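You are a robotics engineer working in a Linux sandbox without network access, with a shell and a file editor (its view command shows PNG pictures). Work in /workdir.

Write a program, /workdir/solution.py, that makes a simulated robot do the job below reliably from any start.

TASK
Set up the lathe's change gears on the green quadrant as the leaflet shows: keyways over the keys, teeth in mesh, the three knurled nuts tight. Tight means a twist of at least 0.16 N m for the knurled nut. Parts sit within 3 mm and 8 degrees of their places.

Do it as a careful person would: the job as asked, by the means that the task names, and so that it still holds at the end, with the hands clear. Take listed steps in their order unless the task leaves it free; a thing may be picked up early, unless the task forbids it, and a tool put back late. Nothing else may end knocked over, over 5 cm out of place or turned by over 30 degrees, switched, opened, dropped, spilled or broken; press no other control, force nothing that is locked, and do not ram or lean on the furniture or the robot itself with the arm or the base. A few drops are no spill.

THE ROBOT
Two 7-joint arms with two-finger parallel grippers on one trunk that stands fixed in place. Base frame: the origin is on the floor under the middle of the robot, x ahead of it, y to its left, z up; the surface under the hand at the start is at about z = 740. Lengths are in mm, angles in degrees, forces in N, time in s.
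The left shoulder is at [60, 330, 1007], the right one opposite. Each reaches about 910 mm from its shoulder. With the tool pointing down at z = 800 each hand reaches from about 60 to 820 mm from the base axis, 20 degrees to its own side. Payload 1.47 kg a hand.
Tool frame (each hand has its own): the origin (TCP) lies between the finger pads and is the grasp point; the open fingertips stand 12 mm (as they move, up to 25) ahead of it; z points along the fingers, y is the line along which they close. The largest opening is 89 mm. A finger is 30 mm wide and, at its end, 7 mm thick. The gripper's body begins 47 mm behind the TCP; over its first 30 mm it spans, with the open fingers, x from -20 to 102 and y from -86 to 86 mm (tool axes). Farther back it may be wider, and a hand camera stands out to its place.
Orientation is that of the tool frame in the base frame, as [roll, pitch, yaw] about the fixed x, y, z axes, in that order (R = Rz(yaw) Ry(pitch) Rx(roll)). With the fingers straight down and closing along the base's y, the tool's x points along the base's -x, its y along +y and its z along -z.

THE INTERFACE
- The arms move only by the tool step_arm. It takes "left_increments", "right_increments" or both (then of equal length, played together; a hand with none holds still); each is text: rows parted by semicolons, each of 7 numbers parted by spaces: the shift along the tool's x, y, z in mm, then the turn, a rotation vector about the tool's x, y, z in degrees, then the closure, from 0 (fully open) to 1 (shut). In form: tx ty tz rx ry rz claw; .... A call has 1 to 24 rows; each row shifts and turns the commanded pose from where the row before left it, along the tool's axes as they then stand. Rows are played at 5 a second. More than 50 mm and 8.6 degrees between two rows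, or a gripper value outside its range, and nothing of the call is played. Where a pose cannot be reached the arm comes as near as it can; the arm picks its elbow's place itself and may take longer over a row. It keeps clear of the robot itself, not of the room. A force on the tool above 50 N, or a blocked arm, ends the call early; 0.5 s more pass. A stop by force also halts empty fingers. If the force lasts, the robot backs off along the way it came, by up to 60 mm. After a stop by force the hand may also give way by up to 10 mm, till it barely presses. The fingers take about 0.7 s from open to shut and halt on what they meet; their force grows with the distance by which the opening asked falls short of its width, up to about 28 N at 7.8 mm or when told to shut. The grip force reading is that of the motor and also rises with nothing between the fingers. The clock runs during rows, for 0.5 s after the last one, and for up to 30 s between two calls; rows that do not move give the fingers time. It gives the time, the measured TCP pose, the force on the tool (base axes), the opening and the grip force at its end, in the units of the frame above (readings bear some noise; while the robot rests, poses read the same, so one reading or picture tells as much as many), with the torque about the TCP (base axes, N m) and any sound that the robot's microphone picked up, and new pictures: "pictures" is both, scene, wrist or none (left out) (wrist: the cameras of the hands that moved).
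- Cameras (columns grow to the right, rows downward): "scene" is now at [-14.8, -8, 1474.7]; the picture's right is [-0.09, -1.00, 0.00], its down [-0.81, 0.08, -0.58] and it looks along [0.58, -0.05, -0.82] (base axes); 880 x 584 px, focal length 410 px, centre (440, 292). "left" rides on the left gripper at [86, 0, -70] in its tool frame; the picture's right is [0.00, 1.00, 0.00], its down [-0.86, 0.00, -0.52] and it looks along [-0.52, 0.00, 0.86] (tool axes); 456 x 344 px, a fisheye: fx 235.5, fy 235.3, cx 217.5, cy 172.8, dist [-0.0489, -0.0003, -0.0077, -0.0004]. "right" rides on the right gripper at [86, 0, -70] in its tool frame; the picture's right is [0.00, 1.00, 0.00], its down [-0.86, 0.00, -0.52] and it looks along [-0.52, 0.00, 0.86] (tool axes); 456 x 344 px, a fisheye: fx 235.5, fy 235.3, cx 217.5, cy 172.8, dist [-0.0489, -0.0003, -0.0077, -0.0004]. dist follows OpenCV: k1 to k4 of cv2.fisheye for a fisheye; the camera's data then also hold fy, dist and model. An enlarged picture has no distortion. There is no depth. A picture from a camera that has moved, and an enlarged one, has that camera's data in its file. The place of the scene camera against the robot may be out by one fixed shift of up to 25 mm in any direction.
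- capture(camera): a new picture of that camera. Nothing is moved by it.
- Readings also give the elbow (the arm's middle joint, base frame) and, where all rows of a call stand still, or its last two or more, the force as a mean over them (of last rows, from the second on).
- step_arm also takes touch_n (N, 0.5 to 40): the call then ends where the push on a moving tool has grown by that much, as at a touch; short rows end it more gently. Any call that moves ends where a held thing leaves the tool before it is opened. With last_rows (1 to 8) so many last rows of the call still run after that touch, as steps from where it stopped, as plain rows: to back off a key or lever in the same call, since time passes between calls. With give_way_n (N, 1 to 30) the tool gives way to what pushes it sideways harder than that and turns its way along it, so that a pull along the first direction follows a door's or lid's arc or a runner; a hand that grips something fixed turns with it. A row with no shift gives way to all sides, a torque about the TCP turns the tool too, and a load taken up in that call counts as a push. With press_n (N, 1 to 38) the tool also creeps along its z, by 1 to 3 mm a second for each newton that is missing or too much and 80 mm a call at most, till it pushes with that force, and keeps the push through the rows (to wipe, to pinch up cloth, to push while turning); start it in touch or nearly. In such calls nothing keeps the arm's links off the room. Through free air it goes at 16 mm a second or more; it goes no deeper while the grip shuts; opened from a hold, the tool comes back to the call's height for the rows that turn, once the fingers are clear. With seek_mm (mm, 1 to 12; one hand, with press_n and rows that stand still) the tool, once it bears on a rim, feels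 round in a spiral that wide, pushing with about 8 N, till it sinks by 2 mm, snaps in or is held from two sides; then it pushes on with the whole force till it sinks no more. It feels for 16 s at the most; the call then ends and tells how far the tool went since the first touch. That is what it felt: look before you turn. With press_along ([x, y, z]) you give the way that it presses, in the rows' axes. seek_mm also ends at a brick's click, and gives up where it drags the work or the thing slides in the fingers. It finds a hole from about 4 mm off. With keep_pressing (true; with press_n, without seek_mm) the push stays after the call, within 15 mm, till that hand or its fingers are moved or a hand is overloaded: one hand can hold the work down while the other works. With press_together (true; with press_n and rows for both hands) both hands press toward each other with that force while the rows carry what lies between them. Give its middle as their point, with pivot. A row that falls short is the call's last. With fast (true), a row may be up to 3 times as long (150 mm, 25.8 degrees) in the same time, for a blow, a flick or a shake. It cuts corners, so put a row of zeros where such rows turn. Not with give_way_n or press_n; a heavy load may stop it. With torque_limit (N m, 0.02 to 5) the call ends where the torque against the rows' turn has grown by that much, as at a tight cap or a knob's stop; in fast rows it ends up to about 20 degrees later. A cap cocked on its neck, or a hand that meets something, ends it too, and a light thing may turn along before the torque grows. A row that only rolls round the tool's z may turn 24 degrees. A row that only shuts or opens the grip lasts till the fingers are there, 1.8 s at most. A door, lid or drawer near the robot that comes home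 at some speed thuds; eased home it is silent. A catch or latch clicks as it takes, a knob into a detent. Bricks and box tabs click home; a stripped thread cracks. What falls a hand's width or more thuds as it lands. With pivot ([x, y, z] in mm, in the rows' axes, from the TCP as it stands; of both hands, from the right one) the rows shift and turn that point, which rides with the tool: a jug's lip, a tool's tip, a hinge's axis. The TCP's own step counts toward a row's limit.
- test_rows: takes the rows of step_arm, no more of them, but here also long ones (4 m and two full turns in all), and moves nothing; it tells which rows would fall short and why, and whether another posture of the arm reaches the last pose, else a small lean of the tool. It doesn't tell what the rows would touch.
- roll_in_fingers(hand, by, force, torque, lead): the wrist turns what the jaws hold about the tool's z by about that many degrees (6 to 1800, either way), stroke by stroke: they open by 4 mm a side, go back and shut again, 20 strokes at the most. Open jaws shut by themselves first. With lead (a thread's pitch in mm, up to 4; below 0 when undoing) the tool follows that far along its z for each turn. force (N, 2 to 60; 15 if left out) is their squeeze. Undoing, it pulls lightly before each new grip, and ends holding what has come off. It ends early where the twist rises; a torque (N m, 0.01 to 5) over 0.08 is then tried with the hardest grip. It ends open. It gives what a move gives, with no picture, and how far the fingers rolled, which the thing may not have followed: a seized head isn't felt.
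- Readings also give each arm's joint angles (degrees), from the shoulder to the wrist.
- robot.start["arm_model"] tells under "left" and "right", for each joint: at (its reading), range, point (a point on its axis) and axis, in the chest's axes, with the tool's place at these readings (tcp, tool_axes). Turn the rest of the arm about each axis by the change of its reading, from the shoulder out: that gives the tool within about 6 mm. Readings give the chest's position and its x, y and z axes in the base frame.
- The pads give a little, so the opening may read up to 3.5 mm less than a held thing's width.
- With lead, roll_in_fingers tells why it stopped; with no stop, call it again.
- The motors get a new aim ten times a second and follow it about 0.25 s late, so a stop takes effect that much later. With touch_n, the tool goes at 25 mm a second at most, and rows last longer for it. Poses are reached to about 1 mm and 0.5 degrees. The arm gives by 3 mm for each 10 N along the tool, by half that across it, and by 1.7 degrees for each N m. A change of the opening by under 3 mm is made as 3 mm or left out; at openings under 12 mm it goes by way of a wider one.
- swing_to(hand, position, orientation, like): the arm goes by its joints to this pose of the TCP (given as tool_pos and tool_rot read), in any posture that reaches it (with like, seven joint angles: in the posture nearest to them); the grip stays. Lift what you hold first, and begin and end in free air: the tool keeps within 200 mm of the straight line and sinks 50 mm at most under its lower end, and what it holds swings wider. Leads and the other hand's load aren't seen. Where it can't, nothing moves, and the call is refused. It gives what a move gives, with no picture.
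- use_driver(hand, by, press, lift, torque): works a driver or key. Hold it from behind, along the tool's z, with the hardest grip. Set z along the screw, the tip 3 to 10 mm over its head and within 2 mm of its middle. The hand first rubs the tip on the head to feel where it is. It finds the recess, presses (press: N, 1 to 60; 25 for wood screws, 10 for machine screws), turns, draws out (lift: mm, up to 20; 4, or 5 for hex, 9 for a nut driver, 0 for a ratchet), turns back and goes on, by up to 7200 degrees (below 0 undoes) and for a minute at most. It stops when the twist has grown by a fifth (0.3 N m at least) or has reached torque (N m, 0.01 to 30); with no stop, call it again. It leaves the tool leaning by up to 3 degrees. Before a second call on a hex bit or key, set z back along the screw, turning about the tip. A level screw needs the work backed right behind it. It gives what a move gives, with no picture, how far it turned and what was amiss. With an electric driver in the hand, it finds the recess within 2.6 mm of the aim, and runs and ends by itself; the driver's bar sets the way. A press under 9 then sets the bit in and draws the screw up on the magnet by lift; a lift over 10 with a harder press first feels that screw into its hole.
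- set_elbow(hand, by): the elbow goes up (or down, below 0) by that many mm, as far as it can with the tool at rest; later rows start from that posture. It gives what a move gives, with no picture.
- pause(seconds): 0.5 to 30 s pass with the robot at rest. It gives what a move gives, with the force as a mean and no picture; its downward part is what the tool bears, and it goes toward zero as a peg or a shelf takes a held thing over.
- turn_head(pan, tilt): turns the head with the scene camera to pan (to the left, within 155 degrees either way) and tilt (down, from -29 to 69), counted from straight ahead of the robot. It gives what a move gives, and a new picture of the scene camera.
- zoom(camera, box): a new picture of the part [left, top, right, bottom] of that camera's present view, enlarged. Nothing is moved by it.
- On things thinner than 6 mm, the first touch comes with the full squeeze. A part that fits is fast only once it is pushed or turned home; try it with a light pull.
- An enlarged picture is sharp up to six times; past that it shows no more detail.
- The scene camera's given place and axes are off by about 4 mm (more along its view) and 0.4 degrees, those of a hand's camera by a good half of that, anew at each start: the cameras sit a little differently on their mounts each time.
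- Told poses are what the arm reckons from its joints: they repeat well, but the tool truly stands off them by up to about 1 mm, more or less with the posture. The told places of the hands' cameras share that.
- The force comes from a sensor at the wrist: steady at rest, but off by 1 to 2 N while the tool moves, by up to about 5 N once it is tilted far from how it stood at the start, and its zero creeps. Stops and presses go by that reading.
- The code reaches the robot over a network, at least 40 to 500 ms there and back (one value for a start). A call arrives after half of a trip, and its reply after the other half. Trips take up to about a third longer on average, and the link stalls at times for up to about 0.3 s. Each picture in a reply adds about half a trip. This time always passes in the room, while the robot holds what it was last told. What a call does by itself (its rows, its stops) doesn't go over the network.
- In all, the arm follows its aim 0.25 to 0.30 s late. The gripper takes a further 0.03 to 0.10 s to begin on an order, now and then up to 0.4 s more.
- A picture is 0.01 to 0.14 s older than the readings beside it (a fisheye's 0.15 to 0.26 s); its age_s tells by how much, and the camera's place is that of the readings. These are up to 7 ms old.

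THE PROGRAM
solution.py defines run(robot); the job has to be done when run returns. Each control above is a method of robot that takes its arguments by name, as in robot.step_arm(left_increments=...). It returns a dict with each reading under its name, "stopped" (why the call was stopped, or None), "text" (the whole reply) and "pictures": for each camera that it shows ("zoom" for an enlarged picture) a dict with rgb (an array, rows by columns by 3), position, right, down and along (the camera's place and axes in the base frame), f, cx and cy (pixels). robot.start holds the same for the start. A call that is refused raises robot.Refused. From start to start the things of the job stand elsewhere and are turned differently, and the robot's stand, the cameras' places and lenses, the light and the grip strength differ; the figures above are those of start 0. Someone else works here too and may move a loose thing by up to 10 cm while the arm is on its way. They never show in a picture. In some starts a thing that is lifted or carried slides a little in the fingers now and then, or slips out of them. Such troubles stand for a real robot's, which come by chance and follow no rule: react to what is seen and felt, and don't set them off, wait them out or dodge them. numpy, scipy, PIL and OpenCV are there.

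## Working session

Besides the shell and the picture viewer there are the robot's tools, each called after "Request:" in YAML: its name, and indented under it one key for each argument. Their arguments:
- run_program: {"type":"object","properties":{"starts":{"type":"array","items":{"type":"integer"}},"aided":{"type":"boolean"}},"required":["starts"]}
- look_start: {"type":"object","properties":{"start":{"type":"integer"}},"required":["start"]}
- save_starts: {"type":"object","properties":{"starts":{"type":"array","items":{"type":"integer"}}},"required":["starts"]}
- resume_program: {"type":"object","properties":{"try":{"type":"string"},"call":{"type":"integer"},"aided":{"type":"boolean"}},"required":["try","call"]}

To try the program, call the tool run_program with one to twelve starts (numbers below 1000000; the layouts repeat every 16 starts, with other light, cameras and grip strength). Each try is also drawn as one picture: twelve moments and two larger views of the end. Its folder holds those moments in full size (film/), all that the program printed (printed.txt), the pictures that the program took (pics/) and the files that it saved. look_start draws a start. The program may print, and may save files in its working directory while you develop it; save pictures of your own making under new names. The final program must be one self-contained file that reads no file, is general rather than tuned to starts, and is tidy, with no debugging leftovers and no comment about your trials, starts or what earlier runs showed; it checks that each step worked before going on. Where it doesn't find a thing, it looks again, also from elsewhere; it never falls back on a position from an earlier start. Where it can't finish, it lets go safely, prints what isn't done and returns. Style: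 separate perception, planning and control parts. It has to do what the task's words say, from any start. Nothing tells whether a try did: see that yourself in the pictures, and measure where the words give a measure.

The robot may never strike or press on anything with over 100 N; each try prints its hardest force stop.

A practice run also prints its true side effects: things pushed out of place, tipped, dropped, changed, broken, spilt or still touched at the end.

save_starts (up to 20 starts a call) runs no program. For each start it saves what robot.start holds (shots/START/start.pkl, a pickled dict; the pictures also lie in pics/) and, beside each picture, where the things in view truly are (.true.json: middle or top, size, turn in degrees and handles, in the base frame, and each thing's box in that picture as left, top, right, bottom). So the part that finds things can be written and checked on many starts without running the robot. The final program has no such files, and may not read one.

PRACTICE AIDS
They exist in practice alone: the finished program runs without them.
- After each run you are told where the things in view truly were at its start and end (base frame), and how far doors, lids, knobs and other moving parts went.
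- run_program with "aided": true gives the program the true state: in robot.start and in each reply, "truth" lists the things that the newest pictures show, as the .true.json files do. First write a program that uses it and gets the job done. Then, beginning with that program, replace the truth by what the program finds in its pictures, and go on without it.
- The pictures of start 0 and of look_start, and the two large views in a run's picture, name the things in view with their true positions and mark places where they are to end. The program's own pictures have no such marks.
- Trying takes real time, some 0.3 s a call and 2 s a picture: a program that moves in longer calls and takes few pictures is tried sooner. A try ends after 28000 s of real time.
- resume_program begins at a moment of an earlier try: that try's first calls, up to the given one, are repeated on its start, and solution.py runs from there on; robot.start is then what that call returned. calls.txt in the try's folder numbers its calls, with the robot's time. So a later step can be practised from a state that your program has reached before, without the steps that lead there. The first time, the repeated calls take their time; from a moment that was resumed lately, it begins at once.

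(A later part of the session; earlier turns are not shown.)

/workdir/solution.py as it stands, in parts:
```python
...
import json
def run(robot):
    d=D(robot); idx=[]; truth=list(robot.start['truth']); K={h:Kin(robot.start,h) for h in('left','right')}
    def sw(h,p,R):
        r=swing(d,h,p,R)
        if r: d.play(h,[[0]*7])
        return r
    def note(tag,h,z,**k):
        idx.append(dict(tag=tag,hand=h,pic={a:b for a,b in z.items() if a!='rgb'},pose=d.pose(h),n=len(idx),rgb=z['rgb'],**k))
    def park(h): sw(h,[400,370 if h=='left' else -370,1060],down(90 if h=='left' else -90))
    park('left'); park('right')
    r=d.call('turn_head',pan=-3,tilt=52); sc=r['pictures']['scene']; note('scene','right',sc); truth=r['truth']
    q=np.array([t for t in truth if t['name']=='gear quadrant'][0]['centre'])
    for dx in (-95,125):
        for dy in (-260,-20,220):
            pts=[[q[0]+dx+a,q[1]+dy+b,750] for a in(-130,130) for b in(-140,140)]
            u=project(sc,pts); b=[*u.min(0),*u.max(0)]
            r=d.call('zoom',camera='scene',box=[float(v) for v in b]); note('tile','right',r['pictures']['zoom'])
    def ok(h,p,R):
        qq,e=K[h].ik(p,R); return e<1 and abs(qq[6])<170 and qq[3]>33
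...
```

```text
  swing [ 610. -120.  845.] want [  21.   30.    0.   97.   -0.   53. -159.] 0.0 got [20.3, 29.8, 0.7, 97.1, -0.4, 53.0, -159.0] dt 2.2 real 1.5
  swing [ 590. -100.  845.] want [ 23.  28.   0. 100.  -0.  52. 113.] 0.0 got [25.1, 27.9, -1.8, 100.1, 1.1, 51.9, 112.9] dt 6.2 real 4.0
  swing [ 590. -140.  845.] want [ 20.  25.   0. 104.  -0.  51. -70.] 0.0 got [17.7, 25.4, 2.2, 104.0, -1.1, 50.6, -69.6] dt 4.5 real 3.0
  swing [ 610. -120.  950.] want [  21.   24.    0.   88.   -0.   68. -159.] 0.1 got [19.1, 23.7, 2.3, 88.4, -1.2, 67.7, -158.3] dt 2.7 real 1.8
  swing [ 494. -206.  845.] want [  16.    7.    0.  131.   -0.   42. -164.] 0.1 got [14.5, 6.5, 1.5, 131.1, -0.4, 42.1, -163.6] dt 1.8 real 1.2
  swing [ 494. -136.  845.] want [  24.   11.    0.  125.   -0.   44. -156.] 0.0 got [19.2, 10.7, 5.2, 125.5, -1.8, 43.8, -154.3] dt 1.1 real 0.8
  swing [ 457. -256.  845.] want [  11.   -1.    0.  141.   -0.   41. -129.] 0.0 got [12.8, -1.5, -2.2, 140.9, -0.2, 40.5, -129.3] dt 1.6 real 1.0
  swing [ 479. -194.  845.] want [  18.    5.    0.  133.   -0.   42. -162.] 0.2 got [15.9, 4.9, 2.2, 133.0, -0.4, 42.1, -161.7] dt 1.6 real 0.9
  swing [ 528. -333.  845.] want [  -0.    9.    0.  127.   -0.   43. -140.] 0.1 got [0.7, 9.5, -0.9, 127.1, 0.1, 43.5, -140.5] dt 2.1 real 1.3
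  swing [ 572. -279.  845.] want [   6.   17.    0.  116.   -0.   47. -134.] 0.0 got [4.4, 17.5, 1.4, 115.9, -0.8, 46.8, -133.8] dt 1.1 real 0.7
  swing [ 694. -238.  845.] want [   8.   40.    0.   80.   -0.   60. -132.] 0.1 got [8.8, 40.3, -0.6, 79.8, 0.3, 60.0, -131.9] dt 1.6 real 1.1
  swing [ 716. -176.  845.] want [  13.   48.    0.   66.   -0.   66. -167.] 0.0 got [13.0, 48.4, 0.3, 65.9, -0.3, 65.8, -166.4] dt 1.6 real 1.0
  swing [ 495. -410.  845.] want [-10.   5.   0. 133.  -0.  42. 170.] 0.2 got [-5.9, 5.3, -4.4, 132.6, 0.4, 42.2, 169.4] dt 7.5 real 4.9
  swing [ 517. -348.  845.] want [  -2.    8.    0.  129.   -0.   43. -142.] 0.1 got [-6.2, 7.8, 3.9, 129.3, -0.7, 42.9, -141.9] dt 7.0 real 4.6
  swing [ 400 -370 1060] want [ -7. -27.   0. 127.  -0.  80. -97.] 0.2 got [-7.6, -27.0, 0.6, 127.4, 0.5, 79.3, -97.4] dt 1.8 real 1.1

start 25: the program ran to its end; ended at 86 s after 69 calls; force stops 0; side effects: none; picture: runs/006_start25/film.png
truly, at the start (base frame, mm): keyed bush middle [516.0, -40.0, 766.0], turned -151.0 degrees; keyed bush middle [489.0, 83.0, 749.0], turned -82.0 degrees; keyed bush middle [749.0, -252.0, 750.0], turned 80.0 degrees; small steel gear middle [660.0, -245.0, 766.0], turned -90.0 degrees; large iron gear middle [655.0, 85.0, 766.0], turned -90.0 degrees; white nylon gear middle [660.0, -5.0, 766.0], turned -90.0 degrees; blue nylon gear middle [655.0, -325.0, 766.0], turned -90.0 degrees; spacer collar middle [677.0, -85.0, 766.0], turned -90.0 degrees; spacer collar middle [677.0, -155.0, 766.0], turned -90.0 degrees; knurled nut middle [484.0, -357.0, 747.0], turned -130.0 degrees; knurled nut middle [566.0, -260.0, 761.0], turned 14.0 degrees; knurled nut middle [755.0, -348.0, 747.0], turned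 62.0 degrees; gear quadrant middle [590.0, -120.0, 777.0], turned -90.0 degrees; change gears kit board middle [615.0, -120.0, 752.0], turned -90.0 degrees; orange t-shirt middle [584.0, -522.0, 777.0], its own corners (two of the hem, then the upper outer ends) [[512.0, -521.0, 741.0], [583.0, -508.0, 742.0], [636.0, -611.0, 741.0], [535.0, -448.0, 742.0]], the middle of its top edge [673.0, -533.0, 745.0], 18% lying open
truly, at the end (base frame, mm): keyed bush middle [516.0, -40.0, 766.0], turned -151.0 degrees; keyed bush middle [489.0, 83.0, 749.0], turned -82.0 degrees; keyed bush middle [749.0, -252.0, 750.0], turned 80.0 degrees; small steel gear middle [660.0, -245.0, 766.0], turned -90.0 degrees; large iron gear middle [655.0, 85.0, 766.0], turned -90.0 degrees; white nylon gear middle [660.0, -5.0, 766.0], turned -90.0 degrees; blue nylon gear middle [655.0, -325.0, 766.0], turned -90.0 degrees; spacer collar middle [677.0, -85.0, 766.0], turned -90.0 degrees; spacer collar middle [677.0, -155.0, 766.0], turned -90.0 degrees; knurled nut middle [484.0, -357.0, 747.0], turned -130.0 degrees; knurled nut middle [566.0, -260.0, 761.0], turned 14.0 degrees; knurled nut middle [755.0, -348.0, 747.0], turned 62.0 degrees; orange t-shirt middle [584.0, -522.0, 777.0], its own corners (two of the hem, then the upper outer ends) [[512.0, -521.0, 741.0], [583.0, -508.0, 742.0], [636.0, -611.0, 741.0], [535.0, -448.0, 742.0]], the middle of its top edge [673.0, -533.0, 745.0], 18% lying open; gear quadrant middle [590.0, -120.0, 777.0], turned -90.0 degrees
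57. -139.] 0.0 got [41.1, 35.3, -0.2, 88.0, 0.2, 56.6, -139.4] dt 3.1 real 1.9
  swing [526.  -5. 845.] want [  36.   27.    0.  101.    0.   52. -144.] 0.0 got [35.9, 27.2, -0.3, 101.2, 0.3, 51.5, -144.7] dt 1.6 real 0.9
  swing [499.  48. 845.] want [  33.   18.    0.  115.    0.   47. -147.] 0.0 got [33.1, 18.3, -0.5, 114.7, 0.4, 46.8, -147.8] dt 1.7 real 0.9
  swing [499. 118. 845.] want [  26.   13.    0.  123.   -0.   45. -154.] 0.0 got [27.6, 12.6, -2.0, 122.8, 0.8, 44.4, -155.0] dt 1.6 real 0.8
  swing [ 400  370 1060] want [ -7. -27.   0. 127.  -0.  80. -97.] 0.2 got [-6.9, -26.8, -0.1, 127.2, 0.2, 79.4, -96.8] dt 2.5 real 1.5
  swing [ 610. -120.  845.] want [  21.   30.    0.   97.   -0.   53. -159.] 0.0 got [20.4, 30.1, 0.8, 96.6, -0.8, 53.4, -158.3] dt 2.2 real 1.5
  swing [ 590. -100.  845.] want [ 23.  28.   0. 100.  -0.  52. 113.] 0.0 got [24.3, 27.8, -1.1, 100.2, 0.7, 51.8, 112.9] dt 6.7 real 4.3
  swing [ 590. -140.  845.] want [ 20.  25.   0. 104.  -0.  51. -70.] 0.0 got [17.1, 25.3, 2.9, 104.1, -1.6, 50.6, -69.5] dt 4.9 real 3.1
  swing [ 610. -120.  950.] want [  21.   24.    0.   88.   -0.   68. -159.] 0.1 got [20.6, 23.9, 0.3, 88.1, 0.0, 68.2, -159.3] dt 3.2 real 1.9
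  swing [ 737. -279.  845.] want [   4.   50.    0.   64.   -0.   67. -136.] 0.0 got [3.5, 49.5, 1.3, 64.0, -0.8, 66.6, -135.3] dt 1.9 real 1.1
  swing [ 741. -225.  845.] want [   9.   53.    0.   58.   -0.   69. -131.] 0.0 got [7.7, 53.3, 1.8, 57.3, -1.6, 69.4, -130.4] dt 1.6 real 0.8
  swing [ 472. -384.  845.] want [  -7.    1.    0.  138.   -0.   41. -147.] 0.3 got [-7.5, 0.5, 0.1, 138.6, 0.1, 40.7, -147.5] dt 2.9 real 1.8
  swing [ 516. -330.  845.] want [  -0.    8.    0.  130.   -0.   43. -140.] 0.1 got [-3.4, 7.7, 3.5, 129.5, -0.7, 42.9, -139.4] dt 1.6 real 0.8
  swing [ 554. -287.  845.] want [   5.   14.    0.  121.   -0.   45. -135.] 0.0 got [3.8, 14.2, 1.2, 120.7, -0.4, 45.2, -134.7] dt 1.5 real 0.9
  swing [ 576. -225.  845.] want [  12.   19.    0.  113.   -0.   47. -168.] 0.0 got [9.2, 19.4, 2.4, 113.1, -1.0, 47.8, -168.1] dt 2.1 real 1.2
  swing [ 743. -375.  845.] want [  -4.   51.    0.   61.   -0.   68. -144.] 0.0 got [-4.0, 51.2, 0.4, 61.0, -0.3, 67.7, -143.6] dt 2.6 real 1.6
  swing [ 747. -321.  845.] want [   1.   52.    0.   59.   -0.   69. -139.] 0.0 got [0.1, 52.4, 1.1, 59.0, -1.0, 68.5, -138.8] dt 1.5 real 0.8
  swing [ 400 -370 1060] want [ -7. -27.   0. 127.   0.  80. -97.] 0.2 got [-7.2, -26.9, 0.3, 127.2, 0.2, 79.5, -97.0] dt 3.1 real 1.8

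start 28: the program crashed; ended at 10 s after 5 calls; force stops 0; side effects: none; picture: runs/006_start28/film.png
truly, at the start (base frame, mm): keyed bush middle [545.0, -48.0, 752.0], turned 161.0 degrees; keyed bush middle [571.0, 71.0, 766.0], turned 16.0 degrees; keyed bush middle [586.0, 21.0, 766.0], turned 78.0 degrees; small steel gear middle [710.0, -195.0, 766.0], turned -90.0 degrees; large iron gear middle [705.0, 135.0, 766.0], turned -90.0 degrees; white nylon gear middle [710.0, 45.0, 766.0], turned -90.0 degrees; blue nylon gear middle [705.0, -275.0, 766.0], turned -90.0 degrees; spacer collar middle [727.0, -35.0, 766.0], turned -90.0 degrees; spacer collar middle [727.0, -105.0, 766.0], turned -90.0 degrees; knurled nut middle [552.0, -249.0, 747.0], turned 161.0 degrees; knurled nut middle [787.0, -158.0, 752.0], turned 95.0 degrees; knurled nut middle [549.0, -332.0, 747.0], turned -136.0 degrees; gear quadrant middle [640.0, -70.0, 777.0], turned -90.0 degrees; orange t-shirt middle [634.0, -472.0, 777.0], its own corners (two of the hem, then the upper outer ends) [[562.0, -471.0, 741.0], [633.0, -458.0, 742.0], [686.0, -561.0, 741.0], [585.0, -398.0, 742.0]], the middle of its top edge [723.0, -483.0, 745.0], 18% lying open; change gears kit board middle [665.0, -70.0, 752.0], turned -90.0 degrees
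truly, at the end (base frame, mm): keyed bush middle [545.0, -48.0, 752.0], turned 161.0 degrees; keyed bush middle [571.0, 71.0, 766.0], turned 16.0 degrees; keyed bush middle [586.0, 21.0, 766.0], turned 78.0 degrees; small steel gear middle [710.0, -195.0, 766.0], turned -90.0 degrees; large iron gear middle [705.0, 135.0, 766.0], turned -90.0 degrees; white nylon gear middle [710.0, 45.0, 766.0], turned -90.0 degrees; blue nylon gear middle [705.0, -275.0, 766.0], turned -90.0 degrees; spacer collar middle [727.0, -35.0, 766.0], turned -90.0 degrees; spacer collar middle [727.0, -105.0, 766.0], turned -90.0 degrees; knurled nut middle [552.0, -249.0, 747.0], turned 161.0 degrees; knurled nut middle [787.0, -158.0, 752.0], turned 95.0 degrees; knurled nut middle [549.0, -332.0, 747.0], turned -136.0 degrees; orange t-shirt middle [634.0, -472.0, 777.0], its own corners (two of the hem, then the upper outer ends) [[562.0, -471.0, 741.0], [633.0, -458.0, 742.0], [686.0, -561.0, 741.0], [585.0, -398.0, 742.0]], the middle of its top edge [723.0, -483.0, 745.0], 18% lying open
  swing [ 400  370 1060] want [ -7. -27.   0. 127.  -0.  80. -97.] 0.2 got [-7.2, -26.8, 0.1, 127.2, 0.4, 79.4, -96.9] dt 1.8 real 1.2
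  swing [ 400 -370 1060] want [ -7. -27.   0. 127.   0.  80. -97.] 0.2 got [-6.5, -26.7, -0.2, 127.1, -0.1, 79.5, -96.7] dt 5.8 real 3.7
Traceback (most recent call last):
  File "solution.py", line 15, in run
    q=np.array([t for t in truth if t['name']=='gear quadrant'][0]['centre'])
               ~~~~~~~~~~~~~~~~~~~~~~~~~~~~~~~~~~~~~~~~~~~~~~~~^^^
IndexError: list index out of range

start 29: the program crashed; ended at 12 s after 5 calls; force stops 0; side effects: none; picture: runs/006_start29/film.png
truly, at the start (base frame, mm): keyed bush middle [523.0, 220.0, 752.0], turned -110.0 degrees; keyed bush middle [528.0, 128.0, 752.0], turned -11.0 degrees; keyed bush middle [542.0, 30.0, 749.0], turned -100.0 degrees; small steel gear middle [710.0, -145.0, 766.0], turned -90.0 degrees; large iron gear middle [705.0, 185.0, 766.0], turned -90.0 degrees; white nylon gear middle [710.0, 95.0, 766.0], turned -90.0 degrees; blue nylon gear middle [705.0, -225.0, 766.0], turned -90.0 degrees; spacer collar middle [727.0, 15.0, 766.0], turned -90.0 degrees; spacer collar middle [727.0, -55.0, 766.0], turned -90.0 degrees; knurled nut middle [529.0, -181.0, 747.0], turned 123.0 degrees; knurled nut middle [779.0, -104.0, 752.0], turned 100.0 degrees; knurled nut middle [579.0, -301.0, 747.0], turned 174.0 degrees; gear quadrant middle [640.0, -20.0, 777.0], turned -90.0 degrees; orange t-shirt middle [634.0, -422.0, 777.0], its own corners (two of the hem, then the upper outer ends) [[562.0, -421.0, 741.0], [633.0, -408.0, 742.0], [686.0, -511.0, 741.0], [585.0, -348.0, 742.0]], the middle of its top edge [723.0, -433.0, 745.0], 18% lying open; change gears kit board middle [665.0, -20.0, 752.0], turned -90.0 degrees
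truly, at the end (base frame, mm): keyed bush middle [523.0, 220.0, 752.0], turned -110.0 degrees; keyed bush middle [528.0, 128.0, 752.0], turned -11.0 degrees; keyed bush middle [542.0, 30.0, 749.0], turned -100.0 degrees; small steel gear middle [710.0, -145.0, 766.0], turned -90.0 degrees; large iron gear middle [705.0, 185.0, 766.0], turned -90.0 degrees; white nylon gear middle [710.0, 95.0, 766.0], turned -90.0 degrees; blue nylon gear middle [705.0, -225.0, 766.0], turned -90.0 degrees; spacer collar middle [727.0, 15.0, 766.0], turned -90.0 degrees; spacer collar middle [727.0, -55.0, 766.0], turned -90.0 degrees; knurled nut middle [529.0, -181.0, 747.0], turned 123.0 degrees; knurled nut middle [779.0, -104.0, 752.0], turned 100.0 degrees; knurled nut middle [579.0, -301.0, 747.0], turned 174.0 degrees; orange t-shirt middle [634.0, -422.0, 777.0], its own corners (two of the hem, then the upper outer ends) [[562.0, -421.0, 741.0], [633.0, -408.0, 742.0], [686.0, -511.0, 741.0], [585.0, -348.0, 742.0]], the middle of its top edge [723.0, -433.0, 745.0], 18% lying open
  swing [ 400  370 1060] want [ -7. -27.   0. 127.  -0.  80. -97.] 0.2 got [-7.4, -26.6, 0.4, 127.0, 0.4, 79.5, -97.2] dt 2.6 real 1.7
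  swing [ 400 -370 1060] want [ -7. -27.   0. 127.   0.  80. -97.] 0.2 got [-7.4, -26.6, 0.4, 127.1, 0.4, 79.7, -96.9] dt 5.8 real 3.9
Traceback (most recent call last):
  File "solution.py", line 15, in run
    q=np.array([t for t in truth if t['name']=='gear quadrant'][0]['centre'])
               ~~~~~~~~~~~~~~~~~~~~~~~~~~~~~~~~~~~~~~~~~~~~~~~~^^^
IndexError: list index out of range

start 30: the program ran to its end; ended at 95 s after 69 calls; force stops 0; side effects: none; picture: runs/006_start30/film.png
truly, at the start (base frame, mm): keyed bush middle [541.0, 80.0, 766.0], turned -56.0 degrees; keyed bush middle [709.0, -7.0, 766.0], turned 149.0 degrees; keyed bush middle [526.0, 8.0, 766.0], turned 104.0 degrees; small steel gear middle [660.0, -245.0, 766.0], turned -90.0 degrees; large iron gear middle [655.0, 85.0, 766.0], turned -90.0 degrees; white nylon gear middle [660.0, -5.0, 766.0], turned -90.0 degrees; blue nylon gear middle [655.0, -325.0, 766.0], turned -90.0 degrees; spacer collar middle [677.0, -85.0, 766.0], turned -90.0 degrees; spacer collar middle [677.0, -155.0, 766.0], turned -90.0 degrees; knurled nut middle [501.0, -129.0, 752.0], turned 91.0 degrees; knurled nut middle [484.0, -399.0, 747.0], turned 75.0 degrees; knurled nut middle [729.0, -269.0, 753.0], turned 83.0 degrees; orange t-shirt middle [584.0, -522.0, 777.0], its own corners (two of the hem, then the upper outer ends) [[513.0, -521.0, 741.0], [583.0, -508.0, 742.0], [636.0, -611.0, 741.0], [535.0, -447.0, 742.0]], the middle of its top edge [673.0, -533.0, 745.0], 18% lying open; gear quadrant middle [590.0, -120.0, 777.0], turned -90.0 degrees; change gears kit board middle [615.0, -120.0, 752.0], turned -90.0 degrees
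truly, at the end (base frame, mm): keyed bush middle [595.0, 65.0, 766.0], turned -49.0 degrees; keyed bush middle [709.0, -7.0, 766.0], turned 149.0 degrees; keyed bush middle [526.0, 8.0, 766.0], turned 104.0 degrees; small steel gear middle [660.0, -245.0, 766.0], turned -90.0 degrees; large iron gear middle [655.0, 85.0, 766.0], turned -90.0 degrees; white nylon gear middle [660.0, -5.0, 766.0], turned -90.0 degrees; blue nylon gear middle [655.0, -325.0, 766.0], turned -90.0 degrees; spacer collar middle [677.0, -85.0, 766.0], turned -90.0 degrees; spacer collar middle [677.0, -155.0, 766.0], turned -90.0 degrees; knurled nut middle [501.0, -129.0, 752.0], turned 91.0 degrees; knurled nut middle [484.0, -399.0, 747.0], turned 75.0 degrees; knurled nut middle [729.0, -269.0, 753.0], turned 83.0 degrees; orange t-shirt middle [584.0, -522.0, 777.0], its own corners (two of the hem, then the upper outer ends) [[513.0, -521.0, 741.0], [583.0, -508.0, 742.0], [636.0, -611.0, 741.0], [535.0, -447.0, 742.0]], the middle of its top edge [673.0, -533.0, 745.0], 18% lying open; gear quadrant middle [590.0, -120.0, 777.0], turned -90.0 degrees
03.   -0.   51. -150.] 0.0 got [27.8, 26.1, 2.7, 103.1, -1.4, 50.7, -149.2] dt 2.9 real 2.5
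  swing [551. 115. 845.] want [  24.   21.    0.  111.   -0.   48. -156.] 0.0 got [21.8, 20.6, 1.9, 111.3, -0.6, 47.9, -156.1] dt 1.2 real 0.7
  swing [669. -42. 845.] want [  33.   49.    0.   68.   -8.   53. -143.] 0.0 got [32.5, 49.1, 1.1, 67.6, -9.3, 53.8, -141.9] dt 1.9 real 1.3
  swing [697.  20. 845.] want [  26.   61.    0.   44.   -0.   75. -114.] 0.0 got [26.7, 60.7, -1.7, 44.2, 1.5, 75.2, -114.4] dt 1.6 real 1.0
  swing [536. -27. 845.] want [  37.   31.    0.   95.   -0.   54. -143.] 0.0 got [37.2, 31.2, -0.4, 95.0, 0.5, 53.8, -143.2] dt 2.2 real 1.4
  swing [536.  43. 845.] want [  31.   24.    0.  106.   -0.   50. -149.] 0.0 got [31.7, 24.0, -0.8, 106.2, 0.6, 49.7, -149.3] dt 1.3 real 0.8
  swing [ 400  370 1060] want [ -7. -27.   0. 127.  -0.  80. -97.] 0.2 got [-6.7, -26.7, -0.1, 127.0, 0.1, 79.6, -96.6] dt 2.1 real 1.3
  swing [ 610. -120.  845.] want [  21.   30.    0.   97.    0.   53. -159.] 0.0 got [20.2, 29.9, 0.8, 96.9, -0.6, 53.3, -158.8] dt 2.8 real 1.9
  swing [ 590. -100.  845.] want [ 23.  28.   0. 100.   0.  52. 113.] 0.0 got [24.9, 27.9, -1.7, 100.2, 1.0, 51.7, 112.7] dt 6.4 real 4.3
  swing [ 590. -140.  845.] want [ 20.  25.   0. 104.   0.  51. -70.] 0.0 got [16.7, 25.4, 3.3, 104.0, -1.7, 50.6, -69.1] dt 4.7 real 2.9
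  swing [ 610. -120.  950.] want [  21.   24.    0.   88.    0.   68. -159.] 0.1 got [20.1, 23.7, 1.0, 88.6, -0.6, 67.6, -158.5] dt 2.8 real 1.7
  swing [ 511. -164.  845.] want [  20.   12.    0.  124.    0.   44. -160.] 0.0 got [18.5, 11.5, 1.8, 124.5, -0.7, 43.9, -159.1] dt 1.9 real 1.1
  swing [511. -94. 845.] want [  28.   16.    0.  118.    0.   46. -152.] 0.0 got [23.0, 16.3, 4.8, 117.8, -2.1, 45.9, -150.8] dt 2.0 real 1.1
  swing [ 494. -434.  845.] want [-13.   6.   0. 132.   0.  42. 167.] 0.2 got [-7.4, 6.0, -6.1, 131.8, 1.0, 42.2, 165.6] dt 7.2 real 4.6
  swing [ 516. -372.  845.] want [  -5.    8.    0.  129.    0.   43. -145.] 0.1 got [-8.3, 7.8, 2.9, 129.4, -0.3, 42.7, -145.3] dt 7.2 real 4.9
  swing [ 717. -296.  845.] want [   3.   44.    0.   73.    0.   63. -137.] 0.2 got [1.3, 44.1, 2.5, 73.5, -1.8, 62.4, -136.2] dt 2.1 real 1.6
  swing [ 761. -242.  845.] want [   7.   60.    0.   45.    0.   75. -133.] 0.0 got [5.8, 59.6, 3.0, 46.2, -2.6, 74.1, -132.1] dt 1.7 real 1.1
  swing [ 400 -370 1060] want [ -7. -27.   0. 127.   0.  80. -97.] 0.2 got [-7.0, -26.8, 0.2, 127.2, 0.1, 79.6, -96.8] dt 2.9 real 2.0

start 31: the program crashed; ended at 13 s after 5 calls; force stops 0; side effects: none; picture: runs/006_start31/film.png
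truly, at the start (base frame, mm): keyed bush middle [483.0, 40.0, 752.0], turned -26.0 degrees; keyed bush middle [685.0, -99.0, 766.0], turned -100.0 degrees; keyed bush middle [745.0, 121.0, 749.0], turned 82.0 degrees; small steel gear middle [660.0, -145.0, 766.0], turned -90.0 degrees; large iron gear middle [655.0, 185.0, 766.0], turned -90.0 degrees; white nylon gear middle [660.0, 95.0, 766.0], turned -90.0 degrees; blue nylon gear middle [655.0, -225.0, 766.0], turned -90.0 degrees; spacer collar middle [677.0, 15.0, 766.0], turned -90.0 degrees; spacer collar middle [677.0, -55.0, 766.0], turned -90.0 degrees; knurled nut middle [530.0, -65.0, 761.0], turned -60.0 degrees; knurled nut middle [703.0, -318.0, 747.0], turned 130.0 degrees; knurled nut middle [519.0, -248.0, 761.0], turned -111.0 degrees; orange t-shirt middle [584.0, -422.0, 777.0], its own corners (two of the hem, then the upper outer ends) [[513.0, -421.0, 741.0], [583.0, -408.0, 742.0], [636.0, -511.0, 741.0], [535.0, -347.0, 742.0]], the middle of its top edge [673.0, -433.0, 745.0], 18% lying open; gear quadrant middle [590.0, -20.0, 777.0], turned -90.0 degrees; change gears kit board middle [615.0, -20.0, 752.0], turned -90.0 degrees
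truly, at the end (base frame, mm): keyed bush middle [483.0, 40.0, 752.0], turned -26.0 degrees; keyed bush middle [685.0, -99.0, 766.0], turned -100.0 degrees; keyed bush middle [745.0, 121.0, 749.0], turned 82.0 degrees; small steel gear middle [660.0, -145.0, 766.0], turned -90.0 degrees; large iron gear middle [655.0, 185.0, 766.0], turned -90.0 degrees; white nylon gear middle [660.0, 95.0, 766.0], turned -90.0 degrees; blue nylon gear middle [655.0, -225.0, 766.0], turned -90.0 degrees; spacer collar middle [677.0, 15.0, 766.0], turned -90.0 degrees; spacer collar middle [677.0, -55.0, 766.0], turned -90.0 degrees; knurled nut middle [530.0, -65.0, 761.0], turned -60.0 degrees; knurled nut middle [703.0, -318.0, 747.0], turned 130.0 degrees; knurled nut middle [519.0, -248.0, 761.0], turned -111.0 degrees; orange t-shirt middle [584.0, -422.0, 777.0], its own corners (two of the hem, then the upper outer ends) [[513.0, -421.0, 741.0], [583.0, -408.0, 742.0], [636.0, -511.0, 741.0], [535.0, -347.0, 742.0]], the middle of its top edge [673.0, -433.0, 745.0], 18% lying open
  swing [ 400  370 1060] want [ -7. -27.   0. 127.  -0.  80. -97.] 0.2 got [-7.1, -26.7, 0.2, 127.2, 0.3, 79.5, -96.8] dt 2.3 real 1.7
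  swing [ 400 -370 1060] want [ -7. -27.   0. 127.  -0.  80. -97.] 0.2 got [-8.9, -26.5, 1.7, 126.9, 0.8, 79.9, -97.6] dt 6.2 real 4.2
Traceback (most recent call last):
  File "solution.py", line 15, in run
    q=np.array([t for t in truth if t['name']=='gear quadrant'][0]['centre'])
               ~~~~~~~~~~~~~~~~~~~~~~~~~~~~~~~~~~~~~~~~~~~~~~~~^^^
IndexError: list index out of range

start 16: the program crashed; ended at 8 s after 5 calls; force stops 0; side effects: none; picture: runs/006_start16/film.png
truly, at the start (base frame, mm): keyed bush middle [438.0, 228.0, 752.0], turned 135.0 degrees; keyed bush middle [452.0, 145.0, 752.0], turned -102.0 degrees; keyed bush middle [432.0, -101.0, 752.0], turned 70.0 degrees; small steel gear middle [610.0, -145.0, 766.0], turned -90.0 degrees; large iron gear middle [605.0, 185.0, 766.0], turned -90.0 degrees; white nylon gear middle [610.0, 95.0, 766.0], turned -90.0 degrees; blue nylon gear middle [605.0, -225.0, 766.0], turned -90.0 degrees; spacer collar middle [627.0, 15.0, 766.0], turned -90.0 degrees; spacer collar middle [627.0, -55.0, 766.0], turned -90.0 degrees; knurled nut middle [474.0, -218.0, 761.0], turned -35.0 degrees; knurled nut middle [633.0, -98.0, 761.0], turned 9.0 degrees; knurled nut middle [554.0, -288.0, 747.0], turned -103.0 degrees; gear quadrant middle [540.0, -20.0, 777.0], turned -90.0 degrees; change gears kit board middle [565.0, -20.0, 752.0], turned -90.0 degrees; orange t-shirt middle [534.0, -422.0, 777.0], its own corners (two of the hem, then the upper outer ends) [[463.0, -421.0, 741.0], [533.0, -408.0, 742.0], [586.0, -511.0, 741.0], [485.0, -347.0, 742.0]], the middle of its top edge [623.0, -433.0, 745.0], 18% lying open; gear train leaflet middle [792.0, -15.0, 873.0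], turned -93.0 degrees
truly, at the end (base frame, mm): keyed bush middle [438.0, 228.0, 752.0], turned 135.0 degrees; keyed bush middle [452.0, 145.0, 752.0], turned -102.0 degrees; keyed bush middle [432.0, -101.0, 752.0], turned 70.0 degrees; small steel gear middle [610.0, -145.0, 766.0], turned -90.0 degrees; large iron gear middle [605.0, 185.0, 766.0], turned -90.0 degrees; white nylon gear middle [610.0, 95.0, 766.0], turned -90.0 degrees; blue nylon gear middle [605.0, -225.0, 766.0], turned -90.0 degrees; spacer collar middle [627.0, 15.0, 766.0], turned -90.0 degrees; spacer collar middle [627.0, -55.0, 766.0], turned -90.0 degrees; knurled nut middle [474.0, -218.0, 761.0], turned -35.0 degrees; knurled nut middle [633.0, -98.0, 761.0], turned 9.0 degrees; knurled nut middle [554.0, -288.0, 747.0], turned -103.0 degrees; orange t-shirt middle [534.0, -422.0, 777.0], its own corners (two of the hem, then the upper outer ends) [[463.0, -421.0, 741.0], [533.0, -408.0, 742.0], [586.0, -511.0, 741.0], [485.0, -347.0, 742.0]], the middle of its top edge [623.0, -433.0, 745.0], 18% lying open
  swing [ 400  370 1060] want [ -7. -27.   0. 127.  -0.  80. -97.] 0.2 got [-7.0, -26.8, 0.1, 127.2, 0.2, 79.6, -96.9] dt 1.9 real 1.4
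  swing [ 400 -370 1060] want [ -7. -27.   0. 127.  -0.  80. -97.] 0.2 got [-7.0, -26.6, 0.1, 127.0, 0.1, 79.7, -96.9] dt 2.1 real 1.5
Traceback (most recent call last):
  File "solution.py", line 15, in run
    q=np.array([t for t in truth if t['name']=='gear quadrant'][0]['centre'])
               ~~~~~~~~~~~~~~~~~~~~~~~~~~~~~~~~~~~~~~~~~~~~~~~~^^^
IndexError: list index out of range

start 26: the program ran to its end; ended at 92 s after 75 calls; force stops 0; side effects: none; picture: runs/006_start26/film.png
truly, at the start (base frame, mm): keyed bush middle [485.0, -15.0, 766.0], turned -96.0 degrees; keyed bush middle [552.0, 141.0, 766.0], turned -86.0 degrees; keyed bush middle [441.0, 94.0, 752.0], turned 5.0 degrees; small steel gear middle [610.0, -195.0, 766.0], turned -90.0 degrees; large iron gear middle [605.0, 135.0, 766.0], turned -90.0 degrees; white nylon gear middle [610.0, 45.0, 766.0], turned -90.0 degrees; blue nylon gear middle [605.0, -275.0, 766.0], turned -90.0 degrees; spacer collar middle [627.0, -35.0, 766.0], turned -90.0 degrees; spacer collar middle [627.0, -105.0, 766.0], turned -90.0 degrees; knurled nut middle [549.0, -189.0, 761.0], turned -64.0 degrees; knurled nut middle [412.0, -98.0, 747.0], turned 124.0 degrees; knurled nut middle [453.0, -349.0, 747.0], turned -108.0 degrees; orange t-shirt middle [534.0, -472.0, 777.0], its own corners (two of the hem, then the upper outer ends) [[463.0, -471.0, 741.0], [533.0, -458.0, 742.0], [586.0, -561.0, 741.0], [485.0, -397.0, 742.0]], the middle of its top edge [623.0, -483.0, 745.0], 18% lying open; gear quadrant middle [540.0, -70.0, 777.0], turned -90.0 degrees; change gears kit board middle [565.0, -70.0, 752.0], turned -90.0 degrees
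truly, at the end (base frame, mm): keyed bush middle [485.0, -15.0, 766.0], turned -96.0 degrees; keyed bush middle [552.0, 141.0, 766.0], turned -86.0 degrees; keyed bush middle [441.0, 94.0, 752.0], turned 5.0 degrees; small steel gear middle [610.0, -195.0, 766.0], turned -90.0 degrees; large iron gear middle [605.0, 135.0, 766.0], turned -90.0 degrees; white nylon gear middle [610.0, 45.0, 766.0], turned -90.0 degrees; blue nylon gear middle [605.0, -275.0, 766.0], turned -90.0 degrees; spacer collar middle [627.0, -35.0, 766.0], turned -90.0 degrees; spacer collar middle [627.0, -105.0, 766.0], turned -90.0 degrees; knurled nut middle [549.0, -189.0, 761.0], turned -64.0 degrees; knurled nut middle [412.0, -98.0, 747.0], turned 124.0 degrees; knurled nut middle [453.0, -349.0, 747.0], turned -108.0 degrees; orange t-shirt middle [534.0, -472.0, 777.0], its own corners (two of the hem, then the upper outer ends) [[463.0, -471.0, 741.0], [533.0, -458.0, 742.0], [586.0, -561.0, 741.0], [485.0, -397.0, 742.0]], the middle of its top edge [623.0, -483.0, 745.0], 18% lying open; gear quadrant middle [540.0, -70.0, 777.0], turned -90.0 degrees
0.    0.   52. -139.] 0.0 got [42.8, 27.9, -1.9, 100.1, 1.1, 51.9, -139.6] dt 1.5 real 1.1
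  swing [495.  20. 845.] want [  35.   20.    0.  111.    0.   48. -145.] 0.0 got [37.7, 20.3, -2.4, 111.8, 1.2, 47.8, -145.3] dt 1.3 real 0.8
  swing [562. 106. 845.] want [  24.   23.    0.  107.    0.   49. -156.] 0.0 got [22.8, 23.2, 1.4, 107.4, -0.7, 49.4, -155.5] dt 1.3 real 0.9
  swing [562. 176. 845.] want [  17.   19.    0.  114.    0.   47. -163.] 0.0 got [17.0, 19.0, 0.2, 113.7, -0.2, 47.3, -162.7] dt 2.0 real 1.3
  swing [451.  59. 845.] want [  35.   11.    0.  125.    0.   44. -145.] 0.0 got [34.1, 10.7, 0.7, 125.5, -0.3, 43.8, -145.0] dt 1.5 real 0.9
  swing [451. 129. 845.] want [  27.    5.    0.  133.    0.   42. -153.] 0.2 got [29.0, 4.7, -1.8, 133.3, 0.2, 41.9, -152.8] dt 2.0 real 1.2
  swing [ 400  370 1060] want [ -7. -27.   0. 127.   0.  80. -97.] 0.2 got [-6.8, -26.6, 0.0, 127.0, 0.2, 79.7, -96.7] dt 2.2 real 1.4
  swing [560. -70. 845.] want [  27.   26.    0.  104.    0.   51. -153.] 0.0 got [25.8, 25.5, 2.0, 103.8, -1.2, 50.7, -151.7] dt 2.0 real 1.4
  swing [540. -50. 845.] want [ 30.  24.   0. 106.   0.  50. 120.] 0.0 got [31.3, 24.0, -1.2, 106.0, 0.7, 49.8, 119.8] dt 6.4 real 4.0
  swing [540. -90. 845.] want [ 27.  21.   0. 111.   0.  48. -63.] 0.0 got [26.5, 20.9, 0.1, 110.9, 0.1, 48.1, -63.5] dt 4.6 real 2.9
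  swing [560. -70. 950.] want [  27.   19.    0.   96.    0.   66. -153.] 0.0 got [25.3, 18.6, 2.4, 95.9, -0.8, 65.3, -152.0] dt 2.8 real 1.7
  swing [ 559. -224.  845.] want [  12.   16.    0.  117.    0.   46. -168.] 0.0 got [13.1, 16.4, -1.2, 117.6, 0.8, 45.9, -168.4] dt 1.5 real 0.9
  swing [ 559. -154.  845.] want [  19.   20.    0.  113.    0.   48. -161.] 0.0 got [17.8, 19.4, 1.6, 113.1, -0.6, 47.2, -160.1] dt 2.0 real 1.2
  swing [ 422. -133.  845.] want [  29.    0.    0.  139.    0.   41. -151.] 0.3 got [22.3, 0.0, 6.3, 139.2, 0.0, 40.5, -151.3] dt 1.7 real 1.1
  swing [422. -63. 845.] want [  36.    7.    0.  131.    0.   42. -144.] 0.1 got [34.9, 6.6, 1.6, 131.0, -0.4, 42.4, -143.1] dt 1.2 real 0.8
  swing [ 441. -376.  845.] want [  -7.   -5.    0.  145.    0.   40. -147.] 0.0 got [-3.4, -4.8, -3.3, 144.7, -0.6, 40.1, -146.3] dt 2.7 real 1.7
  swing [ 485. -322.  845.] want [   1.    3.    0.  136.    0.   41. -139.] 0.3 got [0.5, 2.6, 0.7, 136.0, -0.3, 41.5, -138.7] dt 1.3 real 0.8
  swing [ 400 -370 1060] want [ -7. -27.   0. 127.   0.  80. -97.] 0.2 got [-6.2, -26.7, -0.4, 127.0, -0.3, 79.6, -96.2] dt 1.9 real 1.2

start 21: the program crashed; ended at 8 s after 5 calls; force stops 0; side effects: none; picture: runs/006_start21/film.png
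truly, at the start (base frame, mm): keyed bush middle [712.0, 129.0, 766.0], turned 51.0 degrees; keyed bush middle [499.0, -97.0, 752.0], turned 7.0 degrees; keyed bush middle [482.0, -34.0, 752.0], turned 101.0 degrees; small steel gear middle [660.0, -145.0, 766.0], turned -90.0 degrees; large iron gear middle [655.0, 185.0, 766.0], turned -90.0 degrees; white nylon gear middle [660.0, 95.0, 766.0], turned -90.0 degrees; blue nylon gear middle [655.0, -225.0, 766.0], turned -90.0 degrees; spacer collar middle [677.0, 15.0, 766.0], turned -90.0 degrees; spacer collar middle [677.0, -55.0, 766.0], turned -90.0 degrees; knurled nut middle [516.0, 14.0, 761.0], turned 90.0 degrees; knurled nut middle [466.0, -143.0, 747.0], turned 93.0 degrees; knurled nut middle [706.0, -163.0, 761.0], turned 104.0 degrees; gear quadrant middle [590.0, -20.0, 777.0], turned -90.0 degrees; orange t-shirt middle [584.0, -422.0, 777.0], its own corners (two of the hem, then the upper outer ends) [[513.0, -421.0, 741.0], [583.0, -408.0, 742.0], [636.0, -511.0, 741.0], [535.0, -347.0, 742.0]], the middle of its top edge [673.0, -433.0, 745.0], 18% lying open; change gears kit board middle [615.0, -20.0, 752.0], turned -90.0 degrees
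truly, at the end (base frame, mm): keyed bush middle [712.0, 129.0, 766.0], turned 51.0 degrees; keyed bush middle [499.0, -97.0, 752.0], turned 7.0 degrees; keyed bush middle [482.0, -34.0, 752.0], turned 101.0 degrees; small steel gear middle [660.0, -145.0, 766.0], turned -90.0 degrees; large iron gear middle [655.0, 185.0, 766.0], turned -90.0 degrees; white nylon gear middle [660.0, 95.0, 766.0], turned -90.0 degrees; blue nylon gear middle [655.0, -225.0, 766.0], turned -90.0 degrees; spacer collar middle [677.0, 15.0, 766.0], turned -90.0 degrees; spacer collar middle [677.0, -55.0, 766.0], turned -90.0 degrees; knurled nut middle [516.0, 14.0, 761.0], turned 90.0 degrees; knurled nut middle [466.0, -143.0, 747.0], turned 93.0 degrees; knurled nut middle [706.0, -163.0, 761.0], turned 104.0 degrees; orange t-shirt middle [584.0, -422.0, 777.0], its own corners (two of the hem, then the upper outer ends) [[513.0, -421.0, 741.0], [583.0, -408.0, 742.0], [636.0, -511.0, 741.0], [535.0, -347.0, 742.0]], the middle of its top edge [673.0, -433.0, 745.0], 18% lying open
  swing [ 400  370 1060] want [ -7. -27.   0. 127.  -0.  80. -97.] 0.2 got [-7.3, -26.8, 0.3, 127.2, 0.3, 79.5, -96.9] dt 2.0 real 1.4
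  swing [ 400 -370 1060] want [ -7. -27.   0. 127.   0.  80. -97.] 0.2 got [-7.5, -26.7, 0.5, 127.1, 0.3, 79.6, -97.0] dt 2.0 real 1.4
Traceback (most recent call last):
  File "solution.py", line 15, in run
    q=np.array([t for t in truth if t['name']=='gear quadrant'][0]['centre'])
               ~~~~~~~~~~~~~~~~~~~~~~~~~~~~~~~~~~~~~~~~~~~~~~~~^^^
IndexError: list index out of range
```

```bash
cd /workdir; python3 - <<'EOF'
s=open('solution.py').read()
s=s.replace("truth=r['truth']","truth=r['truth']+[t for t in truth if t['name']=='gear quadrant']")
s=s.replace("def run(robot):","def run(robot):\n    sys.stdout=open('log.txt','w')")
open('solution.py','w').write(s)
EOF
cp solution.py collect1.py
cat > data.py <<'EOF'
import pickle,glob,cv2,numpy as np
def load(s):
    f=sorted(glob.glob(f'/workdir/runs/00[67]_start{s}/data.pkl'))[-1]
    d=pickle.load(open(f,'rb'))
    for e in d['idx']: e['pic']['rgb']=cv2.imdecode(e['rgb'],-1)
    return d
def starts(): return sorted(int(f.split('start')[1].split('/')[0]) for f in glob.glob('/workdir/runs/00[67]_start*/data.pkl'))
EOF
```

```text
(no output)
```

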